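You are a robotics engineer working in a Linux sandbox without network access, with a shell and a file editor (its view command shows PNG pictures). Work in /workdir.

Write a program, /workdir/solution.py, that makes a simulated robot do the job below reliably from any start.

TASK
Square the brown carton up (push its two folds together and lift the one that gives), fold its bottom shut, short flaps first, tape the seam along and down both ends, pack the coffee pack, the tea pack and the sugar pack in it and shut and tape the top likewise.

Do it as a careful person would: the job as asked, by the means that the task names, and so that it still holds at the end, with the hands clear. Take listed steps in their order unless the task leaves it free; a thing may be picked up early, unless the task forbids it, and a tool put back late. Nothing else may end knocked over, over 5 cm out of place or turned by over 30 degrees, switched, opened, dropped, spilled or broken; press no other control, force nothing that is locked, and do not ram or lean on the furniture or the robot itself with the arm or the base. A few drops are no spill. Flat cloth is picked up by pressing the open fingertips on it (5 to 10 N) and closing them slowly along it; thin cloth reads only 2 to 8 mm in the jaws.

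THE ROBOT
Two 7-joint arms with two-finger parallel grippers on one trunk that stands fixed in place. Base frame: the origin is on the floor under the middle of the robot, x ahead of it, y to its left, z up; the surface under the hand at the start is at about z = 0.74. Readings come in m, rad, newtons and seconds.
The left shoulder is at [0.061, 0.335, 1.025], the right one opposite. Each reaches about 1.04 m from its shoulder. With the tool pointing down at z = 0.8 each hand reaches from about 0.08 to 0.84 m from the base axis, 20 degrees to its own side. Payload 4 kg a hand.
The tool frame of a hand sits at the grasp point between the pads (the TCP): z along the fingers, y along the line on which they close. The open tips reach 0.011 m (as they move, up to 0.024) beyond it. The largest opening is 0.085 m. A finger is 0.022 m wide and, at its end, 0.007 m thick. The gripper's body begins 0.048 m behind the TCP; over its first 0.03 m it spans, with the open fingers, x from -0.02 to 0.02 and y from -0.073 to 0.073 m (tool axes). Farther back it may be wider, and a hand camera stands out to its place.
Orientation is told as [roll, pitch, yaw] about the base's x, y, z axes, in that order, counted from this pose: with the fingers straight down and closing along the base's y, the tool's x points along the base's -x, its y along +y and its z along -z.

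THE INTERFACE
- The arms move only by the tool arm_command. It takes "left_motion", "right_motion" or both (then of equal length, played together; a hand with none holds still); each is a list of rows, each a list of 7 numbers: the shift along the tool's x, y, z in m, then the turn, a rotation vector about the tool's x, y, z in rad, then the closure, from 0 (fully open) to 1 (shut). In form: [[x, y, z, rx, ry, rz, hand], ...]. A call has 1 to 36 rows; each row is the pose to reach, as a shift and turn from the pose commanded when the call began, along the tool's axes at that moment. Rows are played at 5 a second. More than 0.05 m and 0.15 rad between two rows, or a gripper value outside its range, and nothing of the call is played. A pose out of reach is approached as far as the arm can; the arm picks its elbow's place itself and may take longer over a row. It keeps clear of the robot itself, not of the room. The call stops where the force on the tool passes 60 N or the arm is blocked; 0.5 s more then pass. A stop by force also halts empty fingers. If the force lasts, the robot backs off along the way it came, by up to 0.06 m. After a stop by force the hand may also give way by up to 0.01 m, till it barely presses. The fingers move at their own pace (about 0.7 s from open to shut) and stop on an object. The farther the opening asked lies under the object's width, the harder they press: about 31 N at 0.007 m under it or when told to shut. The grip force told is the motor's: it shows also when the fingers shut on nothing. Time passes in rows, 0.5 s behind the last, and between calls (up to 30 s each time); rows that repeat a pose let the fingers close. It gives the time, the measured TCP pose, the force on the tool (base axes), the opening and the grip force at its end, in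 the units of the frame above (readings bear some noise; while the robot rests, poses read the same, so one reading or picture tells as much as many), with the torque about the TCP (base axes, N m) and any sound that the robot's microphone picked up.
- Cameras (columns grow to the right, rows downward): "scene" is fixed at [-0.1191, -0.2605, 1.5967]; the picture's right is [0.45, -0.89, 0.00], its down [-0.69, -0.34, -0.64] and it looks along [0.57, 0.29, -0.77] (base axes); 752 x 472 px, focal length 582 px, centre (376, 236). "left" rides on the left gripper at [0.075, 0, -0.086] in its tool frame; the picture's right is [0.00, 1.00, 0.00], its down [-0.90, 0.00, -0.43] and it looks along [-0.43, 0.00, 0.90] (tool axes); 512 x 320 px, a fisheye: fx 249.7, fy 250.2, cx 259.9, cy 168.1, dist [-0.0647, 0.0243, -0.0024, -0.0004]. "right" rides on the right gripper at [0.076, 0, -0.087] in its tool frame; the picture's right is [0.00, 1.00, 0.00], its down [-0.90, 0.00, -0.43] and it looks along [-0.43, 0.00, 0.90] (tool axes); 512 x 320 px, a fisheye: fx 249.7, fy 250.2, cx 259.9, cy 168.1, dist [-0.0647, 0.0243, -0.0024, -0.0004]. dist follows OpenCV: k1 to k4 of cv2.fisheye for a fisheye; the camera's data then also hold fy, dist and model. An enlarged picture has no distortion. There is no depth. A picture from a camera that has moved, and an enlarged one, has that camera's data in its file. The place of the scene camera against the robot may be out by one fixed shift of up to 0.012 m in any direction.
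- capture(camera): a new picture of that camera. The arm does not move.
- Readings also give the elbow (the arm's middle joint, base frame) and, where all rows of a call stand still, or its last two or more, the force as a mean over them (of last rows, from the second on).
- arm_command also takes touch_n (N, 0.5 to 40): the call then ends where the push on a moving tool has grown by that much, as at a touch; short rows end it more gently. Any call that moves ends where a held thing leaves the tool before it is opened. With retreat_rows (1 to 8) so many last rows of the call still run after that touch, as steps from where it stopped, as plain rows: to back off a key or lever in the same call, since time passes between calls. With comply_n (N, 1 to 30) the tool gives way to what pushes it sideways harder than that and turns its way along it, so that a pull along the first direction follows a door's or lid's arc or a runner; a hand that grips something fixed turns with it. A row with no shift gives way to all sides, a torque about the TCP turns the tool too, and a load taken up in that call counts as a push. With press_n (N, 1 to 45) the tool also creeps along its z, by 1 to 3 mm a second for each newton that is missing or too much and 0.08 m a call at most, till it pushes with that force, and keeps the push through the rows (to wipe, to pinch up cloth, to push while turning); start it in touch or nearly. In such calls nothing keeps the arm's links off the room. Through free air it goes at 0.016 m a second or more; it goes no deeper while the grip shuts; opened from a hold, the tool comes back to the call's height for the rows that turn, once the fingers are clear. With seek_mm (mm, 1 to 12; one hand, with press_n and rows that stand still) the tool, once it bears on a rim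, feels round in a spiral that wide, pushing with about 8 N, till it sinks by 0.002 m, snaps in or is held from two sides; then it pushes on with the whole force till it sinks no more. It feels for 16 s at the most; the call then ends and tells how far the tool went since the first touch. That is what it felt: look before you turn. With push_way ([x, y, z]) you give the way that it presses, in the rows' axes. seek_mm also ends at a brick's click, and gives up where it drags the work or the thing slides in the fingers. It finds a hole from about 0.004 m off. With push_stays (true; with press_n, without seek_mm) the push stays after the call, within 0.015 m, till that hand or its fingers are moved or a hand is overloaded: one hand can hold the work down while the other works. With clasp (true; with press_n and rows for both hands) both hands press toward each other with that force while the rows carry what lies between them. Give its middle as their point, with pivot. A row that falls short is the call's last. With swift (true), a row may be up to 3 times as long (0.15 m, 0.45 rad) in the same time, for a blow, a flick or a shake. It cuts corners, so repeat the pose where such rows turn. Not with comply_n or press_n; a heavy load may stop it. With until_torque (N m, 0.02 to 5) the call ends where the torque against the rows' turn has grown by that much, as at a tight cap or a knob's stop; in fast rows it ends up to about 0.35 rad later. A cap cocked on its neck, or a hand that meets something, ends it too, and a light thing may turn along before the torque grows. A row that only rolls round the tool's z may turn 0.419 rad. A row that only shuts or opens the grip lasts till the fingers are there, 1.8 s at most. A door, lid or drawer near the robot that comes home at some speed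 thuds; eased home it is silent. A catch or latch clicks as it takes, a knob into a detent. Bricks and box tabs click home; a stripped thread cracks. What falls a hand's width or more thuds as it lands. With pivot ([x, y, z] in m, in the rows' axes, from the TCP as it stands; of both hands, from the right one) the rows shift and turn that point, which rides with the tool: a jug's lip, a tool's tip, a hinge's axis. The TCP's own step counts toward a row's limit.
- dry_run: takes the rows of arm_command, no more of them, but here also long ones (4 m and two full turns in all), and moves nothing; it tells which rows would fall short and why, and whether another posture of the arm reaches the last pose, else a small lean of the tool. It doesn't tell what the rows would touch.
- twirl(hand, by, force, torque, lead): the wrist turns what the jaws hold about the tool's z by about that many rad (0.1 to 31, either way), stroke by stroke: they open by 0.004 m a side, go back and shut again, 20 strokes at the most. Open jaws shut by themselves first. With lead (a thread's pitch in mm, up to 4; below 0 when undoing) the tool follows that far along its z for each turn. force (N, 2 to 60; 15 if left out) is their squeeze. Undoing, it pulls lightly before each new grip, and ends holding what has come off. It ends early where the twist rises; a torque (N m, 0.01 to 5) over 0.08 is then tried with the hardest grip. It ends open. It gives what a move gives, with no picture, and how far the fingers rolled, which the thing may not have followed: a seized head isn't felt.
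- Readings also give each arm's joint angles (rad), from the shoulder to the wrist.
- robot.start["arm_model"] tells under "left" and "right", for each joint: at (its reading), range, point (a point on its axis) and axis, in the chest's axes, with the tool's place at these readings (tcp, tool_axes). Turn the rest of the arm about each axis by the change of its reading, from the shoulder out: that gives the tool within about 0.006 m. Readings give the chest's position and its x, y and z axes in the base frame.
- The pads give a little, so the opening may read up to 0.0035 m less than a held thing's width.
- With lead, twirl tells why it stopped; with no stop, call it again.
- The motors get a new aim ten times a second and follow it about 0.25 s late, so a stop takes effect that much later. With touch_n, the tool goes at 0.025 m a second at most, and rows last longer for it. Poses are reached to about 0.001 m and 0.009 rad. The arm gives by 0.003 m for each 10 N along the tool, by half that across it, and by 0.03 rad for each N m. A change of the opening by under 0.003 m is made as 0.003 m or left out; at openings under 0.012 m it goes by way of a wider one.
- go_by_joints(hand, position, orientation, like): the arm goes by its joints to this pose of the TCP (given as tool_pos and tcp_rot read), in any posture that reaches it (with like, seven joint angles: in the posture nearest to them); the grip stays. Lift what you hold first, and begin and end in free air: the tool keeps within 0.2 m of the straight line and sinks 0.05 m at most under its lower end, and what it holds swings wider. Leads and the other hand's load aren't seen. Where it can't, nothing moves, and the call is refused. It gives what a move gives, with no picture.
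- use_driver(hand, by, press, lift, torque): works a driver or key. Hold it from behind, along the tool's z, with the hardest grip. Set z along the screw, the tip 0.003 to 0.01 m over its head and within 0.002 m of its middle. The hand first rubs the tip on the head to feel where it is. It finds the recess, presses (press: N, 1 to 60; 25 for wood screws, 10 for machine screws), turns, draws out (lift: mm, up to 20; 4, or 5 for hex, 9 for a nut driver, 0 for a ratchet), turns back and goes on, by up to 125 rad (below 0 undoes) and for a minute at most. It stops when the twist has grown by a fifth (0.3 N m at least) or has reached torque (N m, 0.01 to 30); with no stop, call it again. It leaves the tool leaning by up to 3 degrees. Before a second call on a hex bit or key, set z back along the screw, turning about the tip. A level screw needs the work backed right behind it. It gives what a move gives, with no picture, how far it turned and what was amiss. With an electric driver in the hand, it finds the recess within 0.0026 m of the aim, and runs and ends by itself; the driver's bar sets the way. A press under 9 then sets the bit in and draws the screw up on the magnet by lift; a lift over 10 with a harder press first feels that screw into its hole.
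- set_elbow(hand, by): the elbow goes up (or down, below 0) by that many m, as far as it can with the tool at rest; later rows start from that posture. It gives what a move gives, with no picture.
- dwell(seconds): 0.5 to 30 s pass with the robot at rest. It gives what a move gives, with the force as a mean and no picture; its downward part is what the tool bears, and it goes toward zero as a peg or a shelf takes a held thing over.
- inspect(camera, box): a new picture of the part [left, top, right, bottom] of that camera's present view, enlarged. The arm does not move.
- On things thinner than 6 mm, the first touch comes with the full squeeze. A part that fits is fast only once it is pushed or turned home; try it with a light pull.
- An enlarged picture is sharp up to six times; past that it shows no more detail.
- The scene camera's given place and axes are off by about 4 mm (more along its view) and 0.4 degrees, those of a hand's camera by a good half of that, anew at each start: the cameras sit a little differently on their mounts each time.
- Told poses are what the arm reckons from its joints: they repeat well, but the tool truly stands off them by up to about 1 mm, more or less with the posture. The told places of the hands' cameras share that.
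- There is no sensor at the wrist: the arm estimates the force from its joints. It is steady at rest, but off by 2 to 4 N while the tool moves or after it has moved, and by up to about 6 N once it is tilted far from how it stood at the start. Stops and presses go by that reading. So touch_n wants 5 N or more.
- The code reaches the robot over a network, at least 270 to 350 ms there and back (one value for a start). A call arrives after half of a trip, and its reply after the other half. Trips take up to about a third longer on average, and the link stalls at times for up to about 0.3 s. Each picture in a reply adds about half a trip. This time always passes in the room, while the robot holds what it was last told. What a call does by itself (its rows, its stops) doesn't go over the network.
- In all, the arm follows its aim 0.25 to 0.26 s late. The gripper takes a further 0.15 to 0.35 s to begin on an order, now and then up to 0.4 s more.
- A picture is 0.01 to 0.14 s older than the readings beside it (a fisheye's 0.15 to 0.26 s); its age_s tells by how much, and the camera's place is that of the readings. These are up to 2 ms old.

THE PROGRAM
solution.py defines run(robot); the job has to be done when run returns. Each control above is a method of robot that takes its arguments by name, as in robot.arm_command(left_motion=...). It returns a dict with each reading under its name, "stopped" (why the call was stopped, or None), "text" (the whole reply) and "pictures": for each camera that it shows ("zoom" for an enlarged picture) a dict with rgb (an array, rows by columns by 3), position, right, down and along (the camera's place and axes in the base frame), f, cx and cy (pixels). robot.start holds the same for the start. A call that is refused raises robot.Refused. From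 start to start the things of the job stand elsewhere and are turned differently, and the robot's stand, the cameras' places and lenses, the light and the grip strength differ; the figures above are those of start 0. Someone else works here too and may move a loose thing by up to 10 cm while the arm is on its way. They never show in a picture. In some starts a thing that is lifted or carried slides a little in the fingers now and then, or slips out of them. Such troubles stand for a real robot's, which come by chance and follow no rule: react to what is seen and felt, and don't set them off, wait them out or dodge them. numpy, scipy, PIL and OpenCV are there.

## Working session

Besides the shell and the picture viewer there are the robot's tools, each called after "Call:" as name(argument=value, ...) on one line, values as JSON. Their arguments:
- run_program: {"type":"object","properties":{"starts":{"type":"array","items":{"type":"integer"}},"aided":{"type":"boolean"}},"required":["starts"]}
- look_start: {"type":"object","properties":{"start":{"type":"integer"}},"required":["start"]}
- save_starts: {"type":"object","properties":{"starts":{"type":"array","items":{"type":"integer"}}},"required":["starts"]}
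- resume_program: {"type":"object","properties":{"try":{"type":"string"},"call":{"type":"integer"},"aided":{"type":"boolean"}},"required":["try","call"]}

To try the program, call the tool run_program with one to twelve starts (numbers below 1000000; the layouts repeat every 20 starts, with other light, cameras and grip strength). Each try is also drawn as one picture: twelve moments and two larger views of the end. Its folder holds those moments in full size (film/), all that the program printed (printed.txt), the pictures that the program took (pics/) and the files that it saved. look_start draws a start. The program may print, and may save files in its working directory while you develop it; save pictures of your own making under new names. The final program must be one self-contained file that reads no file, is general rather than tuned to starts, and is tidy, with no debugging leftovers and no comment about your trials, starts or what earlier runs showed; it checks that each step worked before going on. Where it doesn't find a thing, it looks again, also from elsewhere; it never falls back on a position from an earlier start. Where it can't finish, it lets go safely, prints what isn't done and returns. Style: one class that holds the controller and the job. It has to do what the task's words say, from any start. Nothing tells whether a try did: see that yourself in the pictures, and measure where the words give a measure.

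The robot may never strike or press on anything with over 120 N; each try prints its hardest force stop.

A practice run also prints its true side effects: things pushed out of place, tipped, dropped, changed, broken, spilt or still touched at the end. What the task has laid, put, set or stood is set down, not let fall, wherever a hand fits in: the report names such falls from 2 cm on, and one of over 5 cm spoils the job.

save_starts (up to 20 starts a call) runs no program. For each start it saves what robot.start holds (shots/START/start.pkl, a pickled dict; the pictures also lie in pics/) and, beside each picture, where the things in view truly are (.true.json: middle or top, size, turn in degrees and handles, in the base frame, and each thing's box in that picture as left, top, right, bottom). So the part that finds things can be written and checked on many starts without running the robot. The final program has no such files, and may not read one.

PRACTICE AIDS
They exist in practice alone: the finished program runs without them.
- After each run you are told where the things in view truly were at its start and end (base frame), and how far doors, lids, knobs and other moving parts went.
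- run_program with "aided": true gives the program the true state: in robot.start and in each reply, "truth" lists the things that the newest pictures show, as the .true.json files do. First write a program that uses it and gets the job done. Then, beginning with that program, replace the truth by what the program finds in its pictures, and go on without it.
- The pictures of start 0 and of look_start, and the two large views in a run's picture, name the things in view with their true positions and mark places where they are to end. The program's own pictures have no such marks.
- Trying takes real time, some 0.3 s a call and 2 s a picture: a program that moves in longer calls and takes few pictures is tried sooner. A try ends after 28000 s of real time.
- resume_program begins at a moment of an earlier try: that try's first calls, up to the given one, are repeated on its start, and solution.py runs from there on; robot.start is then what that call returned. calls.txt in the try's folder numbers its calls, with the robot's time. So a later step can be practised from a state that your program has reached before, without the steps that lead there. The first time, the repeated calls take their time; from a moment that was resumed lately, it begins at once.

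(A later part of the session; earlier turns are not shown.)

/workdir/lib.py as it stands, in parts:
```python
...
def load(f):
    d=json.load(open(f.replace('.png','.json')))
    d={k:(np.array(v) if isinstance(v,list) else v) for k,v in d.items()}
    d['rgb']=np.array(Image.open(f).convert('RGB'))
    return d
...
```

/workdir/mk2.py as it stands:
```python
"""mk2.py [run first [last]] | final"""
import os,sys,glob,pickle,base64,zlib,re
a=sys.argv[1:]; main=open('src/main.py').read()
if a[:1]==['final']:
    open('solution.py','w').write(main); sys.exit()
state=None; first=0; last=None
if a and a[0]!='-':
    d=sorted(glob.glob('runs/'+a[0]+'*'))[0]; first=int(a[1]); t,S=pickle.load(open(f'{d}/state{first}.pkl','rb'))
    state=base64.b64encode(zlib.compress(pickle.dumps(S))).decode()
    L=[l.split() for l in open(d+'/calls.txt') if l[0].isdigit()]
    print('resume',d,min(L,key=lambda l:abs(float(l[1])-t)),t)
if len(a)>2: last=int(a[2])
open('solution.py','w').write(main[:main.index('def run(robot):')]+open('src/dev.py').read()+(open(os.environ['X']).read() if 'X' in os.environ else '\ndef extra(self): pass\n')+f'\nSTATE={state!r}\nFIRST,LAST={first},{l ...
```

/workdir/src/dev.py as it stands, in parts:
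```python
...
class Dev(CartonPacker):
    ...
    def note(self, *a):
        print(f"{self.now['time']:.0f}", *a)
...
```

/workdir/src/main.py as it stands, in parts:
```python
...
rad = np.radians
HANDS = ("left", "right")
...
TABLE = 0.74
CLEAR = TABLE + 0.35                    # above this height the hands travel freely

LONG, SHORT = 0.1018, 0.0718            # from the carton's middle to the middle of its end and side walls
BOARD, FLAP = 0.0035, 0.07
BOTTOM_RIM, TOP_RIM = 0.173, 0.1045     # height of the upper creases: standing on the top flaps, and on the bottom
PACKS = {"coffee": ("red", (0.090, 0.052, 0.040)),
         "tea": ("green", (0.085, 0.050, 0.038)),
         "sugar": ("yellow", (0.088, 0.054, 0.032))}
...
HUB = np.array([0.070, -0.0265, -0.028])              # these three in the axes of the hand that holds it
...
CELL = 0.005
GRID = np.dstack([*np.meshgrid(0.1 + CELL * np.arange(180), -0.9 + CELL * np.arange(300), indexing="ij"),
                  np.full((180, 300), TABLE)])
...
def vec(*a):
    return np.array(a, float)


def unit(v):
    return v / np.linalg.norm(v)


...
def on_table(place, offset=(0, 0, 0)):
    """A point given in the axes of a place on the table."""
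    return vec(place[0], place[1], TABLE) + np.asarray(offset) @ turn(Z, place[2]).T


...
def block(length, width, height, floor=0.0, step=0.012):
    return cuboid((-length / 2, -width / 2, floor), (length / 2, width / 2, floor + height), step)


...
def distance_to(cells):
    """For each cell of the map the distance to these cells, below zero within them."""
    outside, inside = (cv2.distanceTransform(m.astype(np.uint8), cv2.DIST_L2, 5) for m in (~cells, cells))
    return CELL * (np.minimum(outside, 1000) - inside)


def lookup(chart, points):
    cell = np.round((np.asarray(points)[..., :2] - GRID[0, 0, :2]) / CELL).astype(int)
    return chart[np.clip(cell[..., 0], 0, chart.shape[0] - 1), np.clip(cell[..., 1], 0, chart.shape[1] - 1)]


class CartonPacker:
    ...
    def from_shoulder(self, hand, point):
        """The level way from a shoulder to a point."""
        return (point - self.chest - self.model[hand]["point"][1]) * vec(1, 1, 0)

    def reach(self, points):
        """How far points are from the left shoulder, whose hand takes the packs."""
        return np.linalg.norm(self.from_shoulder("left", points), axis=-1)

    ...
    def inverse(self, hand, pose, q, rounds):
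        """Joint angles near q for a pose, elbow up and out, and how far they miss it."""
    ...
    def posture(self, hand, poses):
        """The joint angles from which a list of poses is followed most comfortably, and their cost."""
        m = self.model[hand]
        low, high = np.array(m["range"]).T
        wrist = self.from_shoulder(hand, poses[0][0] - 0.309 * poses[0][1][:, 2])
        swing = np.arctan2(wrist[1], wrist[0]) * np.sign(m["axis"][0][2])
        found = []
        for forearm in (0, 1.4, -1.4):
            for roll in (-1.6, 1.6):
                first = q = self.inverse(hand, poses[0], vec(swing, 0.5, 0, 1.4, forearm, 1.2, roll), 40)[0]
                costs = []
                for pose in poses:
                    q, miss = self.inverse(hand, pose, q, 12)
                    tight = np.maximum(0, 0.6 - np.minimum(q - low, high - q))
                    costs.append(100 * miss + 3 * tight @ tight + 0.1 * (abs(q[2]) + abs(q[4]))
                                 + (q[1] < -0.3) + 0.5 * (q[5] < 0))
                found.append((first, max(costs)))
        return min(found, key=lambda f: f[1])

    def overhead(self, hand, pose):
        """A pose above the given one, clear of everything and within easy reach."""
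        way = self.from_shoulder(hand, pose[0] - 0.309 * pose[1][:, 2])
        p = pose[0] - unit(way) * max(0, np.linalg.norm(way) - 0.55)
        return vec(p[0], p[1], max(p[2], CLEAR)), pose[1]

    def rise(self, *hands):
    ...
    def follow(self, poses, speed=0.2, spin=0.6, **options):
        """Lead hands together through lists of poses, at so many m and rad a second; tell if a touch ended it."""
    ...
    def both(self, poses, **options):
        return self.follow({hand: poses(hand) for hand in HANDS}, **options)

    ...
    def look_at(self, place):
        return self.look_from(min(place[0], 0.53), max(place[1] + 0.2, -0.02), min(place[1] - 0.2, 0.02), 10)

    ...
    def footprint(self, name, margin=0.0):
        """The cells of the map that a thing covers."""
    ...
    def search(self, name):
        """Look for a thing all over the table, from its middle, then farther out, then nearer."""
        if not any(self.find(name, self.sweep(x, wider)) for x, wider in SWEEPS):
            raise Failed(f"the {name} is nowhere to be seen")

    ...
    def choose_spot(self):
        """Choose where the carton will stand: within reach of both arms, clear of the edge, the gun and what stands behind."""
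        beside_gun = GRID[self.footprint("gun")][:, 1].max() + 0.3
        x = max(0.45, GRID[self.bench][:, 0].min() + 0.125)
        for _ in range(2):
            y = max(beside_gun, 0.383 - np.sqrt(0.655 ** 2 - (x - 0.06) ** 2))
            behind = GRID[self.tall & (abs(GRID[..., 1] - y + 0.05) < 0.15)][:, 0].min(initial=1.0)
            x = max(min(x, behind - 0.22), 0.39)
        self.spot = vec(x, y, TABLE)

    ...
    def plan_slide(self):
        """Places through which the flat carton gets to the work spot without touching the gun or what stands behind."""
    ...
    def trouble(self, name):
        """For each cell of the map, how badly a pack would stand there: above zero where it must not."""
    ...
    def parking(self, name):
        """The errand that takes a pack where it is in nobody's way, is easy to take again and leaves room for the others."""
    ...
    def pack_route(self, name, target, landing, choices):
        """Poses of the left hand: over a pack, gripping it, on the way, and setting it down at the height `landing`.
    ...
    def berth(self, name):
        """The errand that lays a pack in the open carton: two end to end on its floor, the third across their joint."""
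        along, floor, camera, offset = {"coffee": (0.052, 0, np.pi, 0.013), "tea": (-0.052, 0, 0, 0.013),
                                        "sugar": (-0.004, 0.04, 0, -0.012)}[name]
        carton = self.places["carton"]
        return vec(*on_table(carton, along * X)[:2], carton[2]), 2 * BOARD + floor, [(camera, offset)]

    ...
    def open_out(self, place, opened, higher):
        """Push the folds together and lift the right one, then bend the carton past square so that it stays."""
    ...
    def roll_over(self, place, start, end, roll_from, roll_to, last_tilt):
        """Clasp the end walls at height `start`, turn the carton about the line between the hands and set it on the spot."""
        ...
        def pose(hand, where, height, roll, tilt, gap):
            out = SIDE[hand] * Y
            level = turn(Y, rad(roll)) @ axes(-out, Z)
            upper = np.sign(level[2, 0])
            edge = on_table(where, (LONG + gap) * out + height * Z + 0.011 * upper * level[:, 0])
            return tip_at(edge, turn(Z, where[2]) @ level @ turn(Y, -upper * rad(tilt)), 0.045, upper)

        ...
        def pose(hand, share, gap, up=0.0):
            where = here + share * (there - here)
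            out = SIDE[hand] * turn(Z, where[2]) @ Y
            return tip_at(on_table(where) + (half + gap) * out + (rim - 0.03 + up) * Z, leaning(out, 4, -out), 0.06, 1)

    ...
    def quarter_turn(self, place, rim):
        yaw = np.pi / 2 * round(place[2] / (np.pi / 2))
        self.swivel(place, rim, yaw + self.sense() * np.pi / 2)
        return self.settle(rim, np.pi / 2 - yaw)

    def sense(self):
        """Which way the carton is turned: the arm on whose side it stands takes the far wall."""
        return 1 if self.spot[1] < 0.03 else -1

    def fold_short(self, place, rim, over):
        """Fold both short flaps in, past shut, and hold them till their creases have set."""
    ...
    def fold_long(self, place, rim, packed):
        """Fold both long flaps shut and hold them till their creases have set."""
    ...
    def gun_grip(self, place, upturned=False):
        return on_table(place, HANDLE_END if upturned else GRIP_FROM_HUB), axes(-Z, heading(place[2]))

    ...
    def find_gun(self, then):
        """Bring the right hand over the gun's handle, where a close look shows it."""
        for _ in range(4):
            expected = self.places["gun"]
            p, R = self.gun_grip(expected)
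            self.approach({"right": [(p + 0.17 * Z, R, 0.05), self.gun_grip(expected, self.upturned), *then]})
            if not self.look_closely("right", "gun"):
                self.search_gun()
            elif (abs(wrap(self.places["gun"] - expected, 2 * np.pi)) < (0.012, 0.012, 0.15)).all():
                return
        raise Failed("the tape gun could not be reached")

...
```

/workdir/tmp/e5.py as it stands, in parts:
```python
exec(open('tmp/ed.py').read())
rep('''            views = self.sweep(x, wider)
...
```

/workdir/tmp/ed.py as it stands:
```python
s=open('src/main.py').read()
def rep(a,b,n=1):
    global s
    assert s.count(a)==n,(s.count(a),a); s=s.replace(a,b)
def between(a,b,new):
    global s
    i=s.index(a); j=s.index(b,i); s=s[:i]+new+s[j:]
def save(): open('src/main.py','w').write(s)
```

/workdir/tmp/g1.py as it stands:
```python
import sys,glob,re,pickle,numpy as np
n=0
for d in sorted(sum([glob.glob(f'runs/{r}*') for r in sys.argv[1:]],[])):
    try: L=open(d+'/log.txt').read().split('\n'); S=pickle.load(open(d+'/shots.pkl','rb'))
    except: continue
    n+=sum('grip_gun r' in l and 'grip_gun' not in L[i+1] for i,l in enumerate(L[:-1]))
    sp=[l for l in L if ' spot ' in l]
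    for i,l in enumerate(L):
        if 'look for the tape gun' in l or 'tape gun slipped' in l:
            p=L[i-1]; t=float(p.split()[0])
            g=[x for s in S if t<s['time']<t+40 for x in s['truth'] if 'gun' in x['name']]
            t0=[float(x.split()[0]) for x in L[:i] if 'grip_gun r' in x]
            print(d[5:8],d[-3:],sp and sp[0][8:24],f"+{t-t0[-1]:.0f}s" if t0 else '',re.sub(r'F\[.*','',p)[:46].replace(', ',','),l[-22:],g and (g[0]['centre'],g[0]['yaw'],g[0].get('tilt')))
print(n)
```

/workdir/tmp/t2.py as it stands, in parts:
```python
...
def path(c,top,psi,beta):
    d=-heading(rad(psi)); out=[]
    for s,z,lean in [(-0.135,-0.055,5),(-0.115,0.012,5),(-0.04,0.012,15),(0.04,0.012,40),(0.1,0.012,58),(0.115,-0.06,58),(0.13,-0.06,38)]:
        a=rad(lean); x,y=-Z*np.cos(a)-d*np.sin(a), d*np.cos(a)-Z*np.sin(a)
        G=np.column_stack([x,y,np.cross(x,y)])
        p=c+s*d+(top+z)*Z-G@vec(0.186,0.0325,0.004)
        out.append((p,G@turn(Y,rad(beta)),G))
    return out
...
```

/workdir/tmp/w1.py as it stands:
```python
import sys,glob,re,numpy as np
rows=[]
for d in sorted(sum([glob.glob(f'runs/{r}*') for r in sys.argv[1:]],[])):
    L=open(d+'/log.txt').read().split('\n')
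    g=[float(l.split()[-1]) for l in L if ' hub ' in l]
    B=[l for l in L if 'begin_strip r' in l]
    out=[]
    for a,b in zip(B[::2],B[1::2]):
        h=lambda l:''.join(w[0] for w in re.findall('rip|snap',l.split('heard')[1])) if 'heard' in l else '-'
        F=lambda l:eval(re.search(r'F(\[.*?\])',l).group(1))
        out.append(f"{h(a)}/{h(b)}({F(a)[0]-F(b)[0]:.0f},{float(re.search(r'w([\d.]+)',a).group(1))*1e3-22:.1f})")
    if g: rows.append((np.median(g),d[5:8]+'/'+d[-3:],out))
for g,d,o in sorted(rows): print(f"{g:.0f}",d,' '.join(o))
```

```bash
cd /workdir && python3 tmp/w1.py 061; python3 tmp/g1.py 061 | tail -20; for s in 154 160 166; do echo == $s; grep -E "taped|The |snap|step" runs/061_start$s/log.txt | cut -c1-200 | sed -e 's/r\[.*w0/ w0/' | head -50; done
```

```text
20 061/154 r/rrr(3,1.2) r/rr(3,1.2) r/srr(2,1.2) rsr/rr(4,1.6) r/sr(3,1.2) rsr/rr(2,1.6)
21 061/160 r/rr(3,1.6) r/rr(1,1.6) rsr/rrr(4,1.6) rsr/rr(4,1.6)
24 061/164 r/rr(4,1.0) r/rr(6,1.0) rsr/rr(5,1.0) rsr/rr(5,1.0)
28 061/167 r/rrr(4,0.7) r/rrr(4,0.7) rsr/r(4,1.0) rsr/r(6,0.7)
29 061/159 r/rr(4,0.3) r/rr(4,0.3) rsr/rr(5,0.3) rsr/r(4,0.3)
30 061/166 r/rr(4,0.8) r/rr(4,0.8) rsr/rr(5,0.8) rsr/rr(5,0.8)
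30 061/163 r/rr(5,0.7) r/rr(5,0.7) rsrr/r(4,0.7) rsrr/r(4,0.7)
34 061/151 r/rr(5,0.3) r/rr(4,0.3) rsrr/r(6,0.3) rsr/r(3,0.3)
36 061/161 r/rr(6,0.5) r/rr(5,0.5) r/r(6,0.5) r/r(7,0.5)
39 061/165 r/rr(5,0.0) rr/r(6,0.4) r/r(7,0.0) rsr/r(5,0.0)
40 061/168 r/rr(6,0.4) r/rr(5,0.4) rsr/rr(5,0.0) rsr/rr(8,0.4)
45 061/169 r/rr(7,0.0) r/r(7,0.0) rsr/r(8,0.0) rsr/r(8,0.4)
061 166 [ 0.45  -0.143   +49s 747 find gun True [0.583,-0.499,0.076] [0.75 n is not at its place. ([0.546, -0.511, 0.769], 5.0, 0)
60
== 154
0 == step 0 cpu 0
37 == step 1 cpu 4
45 == step 2 cpu 4
211 == step 3 cpu 9
374 == step 4 cpu 12
507   . tape  w0.022 ! heard: snap
599 taped True {'left': True, 'right': False}
782   . tape  w0.022 ! heard: snap
873 taped True {'left': True, 'right': True}
873 == step 5 cpu 21
933 == step 6 cpu 23
1087 == step 7 cpu 29
1249 == step 8 cpu 33
1366   . begin_strip  w0.022 ! heard: snap, rip, rip
1378   . tape  w0.022 ! heard: snap
1448   . begin_strip  w0.0236 ! heard: rip, snap, rip
1467   . tape  w0.022 ! heard: snap
1557 taped True {'left': True, 'right': False}
1727   . begin_strip  w0.022 ! heard: snap, rip
1739   . tape  w0.022 ! heard: snap
1810   . begin_strip  w0.0236 ! heard: rip, snap, rip
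1828   . tape  w0.022 ! heard: snap
1920 taped True {'left': True, 'right': True}
== 160
0 == step 0 cpu 0
28 == step 1 cpu 4
89 == step 2 cpu 10
268 == step 3 cpu 14
431 == step 4 cpu 17
506   . tape  w0.022 ! heard: snap
595 taped True {'left': True, 'right': False}
780   . tape  w0.022 ! heard: snap
869 taped True {'left': True, 'right': True}
869 == step 5 cpu 25
931 == step 6 cpu 27
1101 == step 7 cpu 35
1265 == step 8 cpu 38
1455   . begin_strip  w0.0236 ! heard: rip, snap, rip
1475   . tape  w0.022 ! heard: snap
1566 taped True {'left': True, 'right': False}
1733   . begin_strip  w0.0236 ! heard: rip, snap, rip
1753   . tape  w0.022 ! heard: snap
1842 taped True {'left': True, 'right': True}
== 166
0 == step 0 cpu 0
38 == step 1 cpu 3
82 == step 2 cpu 7
291 == step 3 cpu 12
456 == step 4 cpu 15
527   . tape  w0.0221 ! heard: snap
617 taped True {'left': True, 'right': False}
The hands look for the tape gun, because the tape gun is not at its place.
894   . tape  w0.0221 ! heard: snap
987 taped True {'left': True, 'right': True}
987 == step 5 cpu 32
1049 == step 6 cpu 34
1209 == step 7 cpu 41
1376 == step 8 cpu 44
1429   . begin_strip  w0.0228 ! heard: rip, snap, rip
1448   . tape  w0.0221 ! heard: snap
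1540 taped True {'left': True, 'right': False}
1646   . begin_strip  w0.0228 ! heard: rip, snap, rip
1665   . tape  w0.0221 ! heard: snap
1758 taped True {'left': True, 'right': True}
```

```bash
cd /workdir && cat fm.py; cat tmp/w2.py; ls runs/061_start154 runs/061_start154/film
```

```text
"""fm.py run slice cols scale [x0 y0 x1 y1] : montage of film frames -> tmp/a.png"""
import cv2,glob,numpy as np,sys
a=sys.argv[1:]; f=sorted(glob.glob(sorted(glob.glob('runs/'+a[0]+'*'))[-1]+'/film/*'))
f=eval('f['+a[1]+']') if ':' in a[1] else [f[int(i)] for i in a[1].split(',')]
c=int(a[2]); k=float(a[3]); ims=[]
for x in f:
    im=cv2.imread(x)
    if len(a)>4: x0,y0,x1,y1=map(int,a[4:8]); im=im[y0:y1,x0:x1]
    im=cv2.resize(im,None,fx=k,fy=k,interpolation=cv2.INTER_AREA if k<1 else cv2.INTER_CUBIC).copy(); cv2.putText(im,x.split('/')[-1][:-4],(3,14),0,0.45,(0,255,255),1); ims.append(im)
while len(ims)%c: ims.append(ims[0]*0)
cv2.imwrite('tmp/a.png',np.vstack([np.hstack(ims[i:i+c]) for i in range(0,len(ims),c)]))
import sys,glob,re,pickle,numpy as np,cv2
sys.path.insert(0,'src')
from main import *
rowsI=[]
for r in sys.argv[1:]:
    d=sorted(glob.glob(f'runs/{r}*'))[-1]; S=pickle.load(open(d+'/shots.pkl','rb')); L=open(d+'/log.txt').read().split('\n')
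    ims=[]
    for i,l in enumerate(L):
        if ' taped ' in l:
            t=float(l.split()[0]); c=[x for x in L[:i] if ' carton [' in x][-1]; place=vec(*eval(re.search(r'\[.*?\]',c).group(0)))
            rim=BOTTOM_RIM if not any('== step 8' in x for x in L[:i]) else TOP_RIM
            vs=[s for s in S if s['time']<=t+0.6][-2:]
            for s in vs:
                v=s['view']; sg=SIDE[v['hand']]
                zz,yy=np.mgrid[0.01:-0.115:-0.001,-0.06:0.06:0.001]
                P=on_table(place,np.dstack([0*zz+sg*(LONG+0.0018),yy,rim+zz]))
                im=sample(v,v['rgb'],P).astype(float); im=np.clip(im*150/np.median(im[20:100,:,0]),0,255).astype(np.uint8)
                for k in range(0,11): im[10+10*k,:4+4*(k%5==0)]=255
                ims.append(im)
    ims=ims[:8]
    while len(ims)<8: ims.append(ims[0]*0)
    rowsI.append(np.hstack(ims))
im=np.vstack(rowsI); cv2.imwrite('tmp/a.png',cv2.resize(im[...,::-1],None,fx=1.3,fy=1.3))
runs/061_start154:
calls.txt
film
film.png
log.txt
pics
printed.txt
shots.pkl
solution.py
state0.pkl
state1.pkl
state2.pkl
state3.pkl
state4.pkl
state5.pkl
state6.pkl
state7.pkl
state8.pkl

runs/061_start154/film:
00_0s.png
01_56s.png
02_108s.png
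03_164s.png
04_285s.png
05_422s.png
06_684s.png
07_956s.png
08_1189s.png
09_1397s.png
10_1727s.png
11_1921s.png
```

```bash
cd /workdir && cat > tmp/lay2.py <<'EOF'
import json,glob,numpy as np
rows=[]
for n in range(20):
    T={}
    for f in glob.glob(f'shots/{n}/pics/*.true.json'):
        d=json.load(open(f)); d=d if isinstance(d,list) else d.get('things',d)
        for t in d: T[t['name']]=t
    import re
    for f in glob.glob(f'runs/*_start*/log.txt'):
        k=int(re.search(r'start(\d+)',f).group(1))
        if k%20==n and f[5:8]>='057':
            m=re.search(r'spot \[(.*?)\] edge (\S+) left (\S+)',open(f).read())
            g=re.search(r'find gun True \[(.*?)\]',open(f).read()); c=re.search(r'find flat carton True \[(.*?)\]',open(f).read())
            P=[re.search(rf'find {p} True \[(.*?)\]',open(f).read()) for p in ('coffee','tea','sugar')]
            if m and g and c:
                e=float(m.group(2)); l=float(m.group(3)); o=np.array([e,l,0])
                v=lambda s:np.array(eval(s.group(1)))-o
                fm=lambda a:f'({a[0]:.2f},{a[1]:.2f},{np.degrees(a[2]):4.0f})'
                print(n,'edge',e,'left',l,'spot',m.group(1)[:14],'gun',fm(v(g)),'carton',fm(v(c)),*[fm(v(p)) for p in P if p], 'leaf', (np.round(np.array(T['carton leaflet']['centre'][:2])-o[:2],2),round(T['carton leaflet']['yaw'])) if 'carton leaflet' in T else '')
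                break
EOF
python3 tmp/lay2.py; cat tmp/p5.py
```

```text
0 edge 0.205 left 0.365 spot 0.39  0.005 0. gun (0.24,-0.71,   6) carton (0.13,-0.43,  -6) (0.32,-0.20,  12) (0.16,-0.17,  52) (0.33,-0.09, -62) leaf (array([ 0.5 , -0.46]), -94)
1 edge 0.26 left 0.27 spot  0.415 -0.12   gun (0.31,-0.74,   3) carton (0.15,-0.47,  21) (0.11,-0.20,  89) (0.10,-0.08,  53) (0.24,-0.18, -79) leaf (array([ 0.48, -0.38]), -98)
2 edge 0.36 left 0.365 spot 0.485 0.025 0. gun (0.21,-0.69,   3) carton (0.24,-0.45,   5) (0.08,-0.19, -89) (0.33,-0.14, -75) (0.20,-0.14,  -1) leaf 
3 edge 0.315 left 0.22 spot  0.45  -0.143  gun (0.24,-0.79,   3) carton (0.18,-0.54,   9) (0.13,-0.08,  17) (0.30,-0.31, -35) (0.16,-0.28, -27) leaf (array([ 0.51, -0.45]), -91)
4 edge 0.31 left 0.27 spot  0.45  -0.135  gun (0.22,-0.76,  16) carton (0.14,-0.51, -23) (0.09,-0.23,  17) (0.04,-0.08, -82) (0.20,-0.16,  87) leaf 
5 edge 0.265 left 0.315 spot  0.45 -0.05  0 gun (0.23,-0.72,   0) carton (0.20,-0.44,  14) (0.06,-0.10, -55) (0.19,-0.19, -47) (0.40,-0.16, -63) leaf (array([ 0.5 , -0.46]), -92)
6 edge 0.315 left 0.265 spot  0.45  -0.143  gun (0.24,-0.77,   6) carton (0.23,-0.49, -25) (0.18,-0.16,   6) (0.17,-0.07, -88) (0.34,-0.22, -76) leaf (array([ 0.52, -0.45]), -90)
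7 edge 0.36 left 0.27 spot  0.485 -0.115  gun (0.35,-0.77,  12) carton (0.17,-0.45,  36) (0.07,-0.18,  55) (0.25,-0.20,  -8) (0.29,-0.07,  63) leaf 
8 edge 0.31 left 0.32 spot  0.45 -0.03  0 gun (0.27,-0.70,  26) carton (0.25,-0.46,  10) (0.10,-0.23,  88) (0.16,-0.12,  27) (0.37,-0.22, -82) leaf 
9 edge 0.31 left 0.315 spot  0.45  -0.085  gun (0.33,-0.76,  -6) carton (0.17,-0.41,  36) (0.21,-0.17, -46) (0.34,-0.07, -64) (0.33,-0.20,  23) leaf (array([ 0.51, -0.41]), -92)
10 edge 0.31 left 0.265 spot  0.45  -0.143  gun (0.34,-0.78,   7) carton (0.10,-0.45,   4) (0.08,-0.10, -85) (0.24,-0.19, -75) (0.37,-0.10, -47) leaf 
11 edge 0.41 left 0.225 spot  0.535 -0.068  gun (0.22,-0.72,  11) carton (0.19,-0.42, -41) (0.07,-0.18, -30) (0.23,-0.12, -85) (0.33,-0.17,  76) leaf (array([ 0.49, -0.47]), -96)
12 edge 0.26 left 0.32 spot  0.45 -0.02  0 gun (0.28,-0.69,  25) carton (0.27,-0.46, -14) (0.11,-0.21,   2) (0.09,-0.09, -13) (0.27,-0.18, -40) leaf (array([ 0.52, -0.46]), -90)
13 edge 0.31 left 0.265 spot  0.45 -0.08  0 gun (0.22,-0.70,  19) carton (0.20,-0.44, -20) (0.13,-0.21,   9) (0.17,-0.07,  64) (0.36,-0.12,  11) leaf 
14 edge 0.315 left 0.32 spot  0.45  -0.085  gun (0.35,-0.76,   6) carton (0.18,-0.48,  -3) (0.07,-0.19,  52) (0.14,-0.08,  15) (0.34,-0.09,  46) leaf (array([ 0.45, -0.4 ]), -84)
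15 edge 0.26 left 0.175 spot  0.435 -0.154  gun (0.24,-0.74,  13) carton (0.17,-0.40, -10) (0.11,-0.16, -10) (0.30,-0.10, -81) (0.08,-0.07,  10) leaf (array([ 0.49, -0.56]), -89)
16 edge 0.255 left 0.32 spot  0.45  -0.075  gun (0.23,-0.75,  21) carton (0.23,-0.49, -10) (0.08,-0.14,  41) (0.19,-0.24, -83) (0.30,-0.23,  35) leaf 
17 edge 0.31 left 0.275 spot  0.45 -0.05  0 gun (0.26,-0.68, -16) carton (0.23,-0.41,  -0) (0.07,-0.09, -71) (0.20,-0.09, -44) (0.41,-0.14,  21) leaf 
18 edge 0.21 left 0.22 spot  0.39  -0.155  gun (0.25,-0.73,  -9) carton (0.24,-0.44,   3) (0.07,-0.12,  49) (0.18,-0.14, -44) (0.37,-0.15,  -2) leaf (array([ 0.49, -0.5 ]), -91)
19 edge 0.31 left 0.32 spot  0.45 -0.    0 gun (0.28,-0.67,   5) carton (0.16,-0.39,   9) (0.09,-0.15, -76) (0.34,-0.12, -13) (0.36,-0.35, -89) leaf 
import sys,glob,pickle,numpy as np
sys.path.insert(0,'src')
from main import *
class J2(CartonPacker):
    W=0
    def parking(self, name):
        inside = cv2.erode(distance_to(~self.room), np.ones((9, 1), np.uint8))
        cost = (30 * np.maximum(0, self.trouble(name) + 0.01) + 10 * np.maximum(0, 0.035 - inside)
                + 10 * np.maximum(0, 0.09 - distance_to(self.tall)))
        self.c0=cost.copy(); self.ins=inside
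        free=(cost<0.05).astype(np.float32)
        cost+=self.W/(30+free.sum()-cv2.boxFilter(free,-1,(41,41),normalize=False))
        cost+=0.1 * np.linalg.norm(GRID - on_table(self.places[name]), axis=2)
        return vec(*GRID.reshape(-1, 3)[cost.argmin(), :2], 0)
seen={}
for d in sorted(glob.glob('runs/05[678]*')):
    seen[int(d[-3:])%20 if int(d[-3:])!=131 else 31]=d
for k,d in sorted(seen.items()):
    line=f"{k:2d}"
    for W in (0,4):
        st=pickle.load(open(d+'/state1.pkl','rb'))[1]
        J=J2.__new__(J2); J.__dict__.update(st); J.W=W; J.gun_home=J.places['gun']; J.choose_spot(); J.plan_slide(); edge=GRID[J.bench][:,0].min()
        line+=' ||'
        for tries in range(12):
            astray = [n for n in PACKS if lookup(J.trouble(n), J.places[n]) > 0.003 * tries]
            if not astray: break
            n=max(astray,key=J.finger_room); p=J.parking(n); dist=np.linalg.norm((p-J.places[n])[:2]); J.places[n]=p
            line+=f" {n[0]}({p[0]-edge:.2f},{p[1]:.2f}) d{dist:.2f} c{lookup(J.c0,p):.2f}"
    print(line)
```

```bash
cd /workdir && cat > tmp/kin2.py <<'EOF'
"""kinematic harness: follows the program's poses with my IK and reports misses / joint margins per function"""
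import sys,glob,pickle,numpy as np,collections
sys.path.insert(0,'src')
import main
from main import *
S0=pickle.load(open('runs/061_start169/state3.pkl','rb'))[1]
class K(CartonPacker):
    def __init__(s, spot, gun):
        s.__dict__.update(pickle.loads(pickle.dumps(S0))); s.spot=vec(*spot,TABLE); s.gun_home=vec(*gun); s.places['gun']=s.gun_home
        s.q={}; s.log=collections.defaultdict(lambda:[0,9,0]); s.tag=''
        s.now={'right_grip_force':30,'left_force':[0,0,10],'right_force':[0,0,-4],'right_gripper_width':0.022,'left_gripper_width':0.05}
        for h in HANDS: s.q[h]=s.posture(h,[(s.p[h],s.R[h])])[0]
    def approach(s,routes):
        for h,route in routes.items():
            p,R=s.overhead(h,route[0]); s.q[h],c=s.posture(h,[(p,R),*route]); s.p[h],s.R[h]=p,R
        s.follow({h:r[:1] for h,r in routes.items()})
    def play(s,rows,options):
        for h,r in rows.items():
            low,high=np.array(s.model[h]['range']).T
            for p,R,g in r[::-2][::-1]:
                s.q[h],miss=s.inverse(h,(p,R),s.q[h],8); m=np.minimum(s.q[h]-low,high-s.q[h]); L=s.log[s.tag+h[0]]
                L[0]=max(L[0],miss)
                if m.min()<L[1]: L[1]=m.min(); L[2]=m.argmin()+1
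            s.p[h],s.R[h],s.g[h]=r[-1]
        s.heard+=['rip']*3
        return 36,False
    def move(s,h,*poses,**o):
        if 'touch_n' in o and s.tag in('open',): 
            super().move(h,(poses[-1][0]+0.0074*Z,*poses[-1][1:])); return True
        return super().move(h,*poses,**o)
    def call(s,c,**a): return {}
    def clasp(s,poses,line,least): s.both(poses); return True
    def settle(s,rim,yaw): return vec(*s.spot[:2],yaw)
    def look(s,h): return None
    def look_closely(s,h,n): return True
    def hub_in_hand(s): return HUB.copy()
    def grip(s,h,w): return True
    def all(s,which=None):
        c=lambda yaw: vec(*s.spot[:2],yaw)
        def berths():
            s.places['carton']=c(np.pi/2)
            for n in PACKS:
                s.places[n]=vec(s.spot[0],s.spot[1]+0.25,0.5); r=s.pack_route(n,*s.berth(n)); s.approach({'left':r}); s.move('left',*r)
        J=dict(open=lambda:s.open_out(c(0),0,0),roll=lambda:s.roll_over(c(0),0.0735,0.1225,30,120,10),
          short=lambda:(s.fold_short(c(np.pi/2),BOTTOM_RIM,158),s.fold_short(c(np.pi/2),TOP_RIM,108)),
          swivel=lambda:[(s.quarter_turn(c(np.pi/2),r),s.quarter_turn(c(0),r)) for r in (BOTTOM_RIM,TOP_RIM)],
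          long=lambda:(s.fold_long(c(0),BOTTOM_RIM,False),s.fold_long(c(0),TOP_RIM,True)),
          tape=lambda:(s.tape(BOTTOM_RIM,0,0),s.tape(TOP_RIM,0,0)),
          flip=lambda:s.roll_over(c(np.pi/2),0.10,0.0755,205,25,30),berth=berths,look=lambda:s.look_at(s.spot))
        for s.tag,f in J.items():
            if which is None or s.tag in which: f()
        return ' '.join(f"{k}:{v[0]*1e3:.0f}/{v[1]:.2f}q{v[2]}" for k,v in s.log.items() if v[0]>0.0015 or v[1]<0.12)
if __name__=='__main__':
    from multiprocessing import Pool
    def f(a):
        return f"{a[0]} {a[1]}  "+K(a[0],a[1]).all(a[2] if len(a)>2 else None)
    cases=eval(sys.argv[1])
    with Pool() as P:
        for l in P.imap(f,cases): print(l,flush=True)
EOF
nproc; time OMP_NUM_THREADS=1 python3 tmp/kin2.py "[((x,y),(x+0.1,y-0.37,0.1)) for x,y in [(.39,.005),(.39,-.155),(.485,.025),(.45,-.143),(.535,-.068),(.39,-.183),(.39,.028),(.39,.06),(.39,.11),(.45,.06),(.45,.11),(.535,.028),(.535,.06),(.535,.11),(.58,-.015),(.58,.06)]]"
```

```text
2
(0.39, 0.005) (0.49, -0.365, 0.1)  taper:0/0.11q4
(0.39, -0.155) (0.49, -0.525, 0.1)  taper:0/0.10q6
(0.485, 0.025) (0.585, -0.345, 0.1)  
(0.45, -0.143) (0.55, -0.513, 0.1)  taper:0/0.10q6
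(0.535, -0.068) (0.635, -0.438, 0.1)  swivelr:0/0.11q4
(0.39, -0.183) (0.49, -0.5529999999999999, 0.1)  taper:0/0.05q6
(0.39, 0.028) (0.49, -0.34199999999999997, 0.1)  taper:0/0.12q4
(0.39, 0.06) (0.49, -0.31, 0.1)  
(0.39, 0.11) (0.49, -0.26, 0.1)  tapel:0/0.07q4
(0.45, 0.06) (0.55, -0.31, 0.1)  
(0.45, 0.11) (0.55, -0.26, 0.1)  
(0.535, 0.028) (0.635, -0.34199999999999997, 0.1)  swivelr:176/0.00q4
(0.535, 0.06) (0.635, -0.31, 0.1)  swivell:1/0.00q4
(0.535, 0.11) (0.635, -0.26, 0.1)  
(0.58, -0.015) (0.6799999999999999, -0.385, 0.1)  swivelr:242/0.00q4
(0.58, 0.06) (0.6799999999999999, -0.31, 0.1)  swivell:206/0.00q4
real	1m47.510s
user	3m32.156s
sys	0m0.250s
```

```bash
cd /workdir && cat > tmp/kin3.py <<'EOF'
import sys; sys.path.insert(0,'tmp')
from kin2 import *
from multiprocessing import Pool
def spot_for(edge,left,gy):
    x=max(0.45,edge+0.125) if edge>0.28 else (0.39 if edge<0.23 else 0.43)
    return x,max(left+gy+0.355,0.383-np.sqrt(0.655**2-(x-0.06)**2))
def f(a):
    edge,left,gx,gy,yaw=a; s=spot_for(edge,left,gy)
    return f"{a} spot {np.round(s,3)} "+K(s,(edge+gx,left+gy,rad(yaw))).all(('tape',))
cases=[(e,l,gx,gy,yaw) for e,l in((.205,.17),(.205,.37),(.305,.17),(.355,.17),(.405,.22),(.405,.17),(.405,.37)) for gx,gy in ((.2,-.8),(.36,-.8),(.2,-.66),(.36,-.66)) for yaw in (-25,30)]
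with Pool(2) as P:
    for l in P.imap(f,cases):
        if 'tape' in l: print(l,flush=True)
EOF
time OMP_NUM_THREADS=1 python3 tmp/kin3.py
```

```text
(0.205, 0.17, 0.2, -0.8, -25) spot [ 0.39  -0.183] taper:0/0.05q6
(0.205, 0.17, 0.2, -0.8, 30) spot [ 0.39  -0.183] taper:0/0.05q6
(0.205, 0.17, 0.36, -0.8, -25) spot [ 0.39  -0.183] taper:0/0.05q6
(0.205, 0.17, 0.36, -0.8, 30) spot [ 0.39  -0.183] taper:0/0.05q6
(0.205, 0.37, 0.2, -0.66, -25) spot [0.39  0.065] taper:0/0.11q4
(0.305, 0.17, 0.2, -0.8, -25) spot [ 0.45  -0.143] taper:0/0.10q6
(0.305, 0.17, 0.2, -0.8, 30) spot [ 0.45  -0.143] taper:0/0.10q6
(0.305, 0.17, 0.36, -0.8, -25) spot [ 0.45  -0.143] taper:0/0.10q6
(0.305, 0.17, 0.36, -0.8, 30) spot [ 0.45  -0.143] taper:0/0.10q6
(0.305, 0.17, 0.2, -0.66, -25) spot [ 0.45  -0.135] taper:0/0.11q6
(0.305, 0.17, 0.2, -0.66, 30) spot [ 0.45  -0.135] taper:0/0.11q6
(0.305, 0.17, 0.36, -0.66, -25) spot [ 0.45  -0.135] taper:0/0.11q6
(0.305, 0.17, 0.36, -0.66, 30) spot [ 0.45  -0.135] taper:0/0.11q6
(0.355, 0.17, 0.2, -0.8, -25) spot [ 0.48 -0.12] taper:0/0.12q6
(0.355, 0.17, 0.2, -0.8, 30) spot [ 0.48 -0.12] taper:0/0.12q6
(0.355, 0.17, 0.36, -0.8, -25) spot [ 0.48 -0.12] taper:0/0.12q6
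(0.355, 0.17, 0.36, -0.8, 30) spot [ 0.48 -0.12] taper:68/0.00q4
(0.355, 0.17, 0.2, -0.66, -25) spot [ 0.48 -0.12] taper:0/0.12q6
(0.355, 0.17, 0.2, -0.66, 30) spot [ 0.48 -0.12] taper:0/0.12q6
(0.355, 0.17, 0.36, -0.66, -25) spot [ 0.48 -0.12] taper:0/0.12q6
(0.355, 0.17, 0.36, -0.66, 30) spot [ 0.48 -0.12] taper:0/0.12q6
(0.405, 0.22, 0.36, -0.8, 30) spot [ 0.53  -0.073] taper:202/0.00q4
(0.405, 0.17, 0.36, -0.8, 30) spot [ 0.53  -0.073] taper:264/0.00q4
real	0m44.386s
user	1m27.095s
sys	0m0.062s
```

```bash
cd /workdir && cat > tmp/p6.py <<'EOF'
import sys,glob,pickle,numpy as np,collections
sys.path.insert(0,'src')
from main import *
from multiprocessing import Pool
seen={}
for d in sorted(glob.glob('runs/05[78]*')+glob.glob('runs/061*')): seen[int(d[-3:])%20]=d
def shifted(k,edge,left):
    st=pickle.load(open(seen[k]+'/state1.pkl','rb'))[1]
    J=CartonPacker.__new__(CartonPacker); J.__dict__.update(st)
    e0,l0=GRID[J.bench][:,0].min()-0.005,GRID[J.bench][:,1].max()
    i,j=round((edge-e0)/0.05)*10,round((left-l0)/0.05)*10
    for n in ('bench','room','tall'):
        setattr(J,n,cv2.warpAffine(getattr(J,n).astype(np.uint8),np.float32([[1,0,j],[0,1,i]]),(300,180),borderMode=cv2.BORDER_REPLICATE).astype(bool))
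    J.places={n:p+vec(i*CELL,j*CELL,0) for n,p in J.places.items()}
    J.gun_home=J.places['gun']
    return J
def f(a):
    k,edge,left=a; J=shifted(*a); J.choose_spot(); J.plan_slide(); e=GRID[J.bench][:,0].min()
    far=max(J.reach(on_table(J.places[n])) for n in PACKS); moves=0; line=''
    for tries in range(12):
        astray = [n for n in PACKS if lookup(J.trouble(n), J.places[n]) > 0.003 * tries]
        if not astray: break
        n=max(astray,key=J.finger_room); J.places[n]=J.parking(n)[0]; moves+=1
    ins=distance_to(~J.room)
    tr=max(lookup(J.trouble(n),J.places[n]) for n in PACKS); inside=min(lookup(ins,J.places[n]) for n in PACKS)
    gap=distance_to(J.tall | J.footprint("gun")); rim=block(0.242,0.342,0,step=0.02)[:,0]
    g=lookup(gap,[on_table(p,rim) for p in J.slide_path]).min(1)
    return a,J.spot[:2].round(3),far,moves,tr,inside,g[0],g[1:].min(),[J.places[n][:2].round(2).tolist() for n in PACKS]
if __name__=='__main__':
    E={.205:2,.255:5,.305:8,.355:3.5,.405:1.5}; Lf={.17:1.5,.22:3.5,.27:6.5,.32:6.5,.37:2}
    with Pool(2) as P: R=P.map(f,[(k,e,l) for k in sorted(seen) for e in E for l in Lf],chunksize=10)
    pickle.dump(R,open('tmp/p6.pkl','wb'))
    for name,test in (('far>.8',lambda r:r[2]>.8),('far>.86',lambda r:r[2]>.86),('moves>3',lambda r:r[3]>3),('moves12',lambda r:r[3]>11),('trouble>.01',lambda r:r[4]>.01),('trouble>.025',lambda r:r[4]>.025),('inside<.025',lambda r:r[5]<.025),('inside<.01',lambda r:r[5]<.01),('slide',lambda r:r[7]<min(r[6],0.005)-0.003),('sense',lambda r:r[1][1]>=.03)):
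        B=[r for r in R if test(r)]
        print(name,f"{sum(E[r[0][1]]*Lf[r[0][2]] for r in B)/400/len(seen):.3f}",dict(collections.Counter(r[0][1:] for r in B)))
EOF
time OMP_NUM_THREADS=1 python3 tmp/p6.py
```

```text
far>.8 0.009 {(0.405, 0.17): 5, (0.405, 0.22): 3, (0.305, 0.17): 1, (0.355, 0.17): 1, (0.355, 0.22): 1, (0.405, 0.27): 1, (0.405, 0.32): 1}
far>.86 0.000 {(0.405, 0.17): 1}
moves>3 0.001 {(0.405, 0.17): 2}
moves12 0.000 {}
trouble>.01 0.000 {(0.405, 0.17): 1}
trouble>.025 0.000 {}
inside<.025 0.003 {(0.405, 0.17): 2, (0.405, 0.22): 4}
inside<.01 0.003 {(0.405, 0.17): 2, (0.405, 0.22): 3}
slide 0.000 {}
sense 0.015 {(0.205, 0.37): 3, (0.255, 0.37): 3, (0.305, 0.37): 3, (0.355, 0.37): 3, (0.405, 0.37): 3}
real	2m47.893s
user	4m26.316s
sys	1m1.363s
```

```bash
cd /workdir && cat > tmp/e6.py <<'EOF'
exec(open('tmp/ed.py').read())
rep('BOARD, FLAP = 0.0035, 0.07','BOARD = 0.0035                          # the thickness of its card')
rep('''        x = max(0.45, GRID[self.bench][:, 0].min() + 0.125)
''','''        edge = GRID[self.bench][:, 0].min()
        x = max(0.45, edge + 0.125)
''')
rep('''            x = max(min(x, behind - 0.22), 0.39)
''','''            farthest = np.sqrt(0.68 ** 2 - (0.335 - abs(y)) ** 2) - 0.085
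            x = max(min(x, behind - 0.22, farthest), edge + 0.1, 0.39)
''')
rep('return 1 if self.spot[1] < 0.03 else -1','return 1 if self.spot[1] < 0.01 else -1')
rep('''    def overhead(self, hand, pose):
        """A pose above the given one, clear of everything and within easy reach."""
        way = self.from_shoulder(hand, pose[0] - 0.309 * pose[1][:, 2])
        p = pose[0] - unit(way) * max(0, np.linalg.norm(way) - 0.55)
        return vec(p[0], p[1], max(p[2], CLEAR)), pose[1]
''','''    def overhead(self, hand, pose, height=CLEAR, reach=0.55):
        """A pose above the given one, at least this high, and drawn in till the wrist is within this reach."""
        way = self.from_shoulder(hand, pose[0] - WRIST * pose[1][:, 2])
        p = pose[0] - unit(way) * max(0, np.linalg.norm(way) - reach)
        return vec(p[0], p[1], max(p[2], height)), pose[1]
''')
rep('poses[0][0] - 0.309 * poses[0][1][:, 2]','poses[0][0] - WRIST * poses[0][1][:, 2]')
rep('''CLEAR = TABLE + 0.35                    # above this height the hands travel freely
''','''CLEAR = TABLE + 0.35                    # above this height the hands travel freely
WRIST = 0.309                           # from the wrist to the grasp point
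''')
rep('''            p, R = self.gun_grip(expected)
            self.approach({"right": [(p + 0.17 * Z, R, 0.05), self.gun_grip(expected, self.upturned), *then]})
''','''            over = self.overhead("right", self.gun_grip(expected), TABLE + 0.2, 0.67)
            self.approach({"right": [(*over, 0.05), self.gun_grip(expected, self.upturned), *then]})
''')
save()
EOF
python3 tmp/e6.py; cat > tmp/x_force.py <<'EOF'
def extra(self): pass
_choose = Dev.choose_spot
def forced(self):
    _choose(self)
    y = max(self.spot[1], GRID[self.bench][:, 1].max() - 0.295)
    behind = GRID[self.tall & (abs(GRID[..., 1] - y + 0.05) < 0.15)][:, 0].min(initial=1.0)
    x = max(self.spot[0], min(behind - 0.2, np.sqrt(0.68 ** 2 - (0.335 - abs(y)) ** 2) - 0.085))
    self.spot = vec(x, y, TABLE); self.note("forced", self.spot.round(3))
Dev.choose_spot = forced
EOF
OMP_NUM_THREADS=1 python3 tmp/kin2.py "[((x,y),(x+0.1,y-0.37,0.1),('swivel','open','roll','flip','long','short')) for x,y in [(.507,0),(.51,.009),(.51,.011),(.52,.03),(.537,.06),(.555,-.046),(.555,.05)]]"; X=tmp/x_force.py python3 mk2.py
```

```text
(0.507, 0) (0.607, -0.37, 0.1)  
(0.51, 0.009) (0.61, -0.361, 0.1)  swivelr:42/0.00q4
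(0.51, 0.011) (0.61, -0.359, 0.1)  
(0.52, 0.03) (0.62, -0.33999999999999997, 0.1)  
(0.537, 0.06) (0.637, -0.31, 0.1)  swivell:29/0.00q4
(0.555, -0.046) (0.655, -0.416, 0.1)  swivelr:140/0.00q4
(0.555, 0.05) (0.655, -0.32, 0.1)  swivell:134/0.00q4
```

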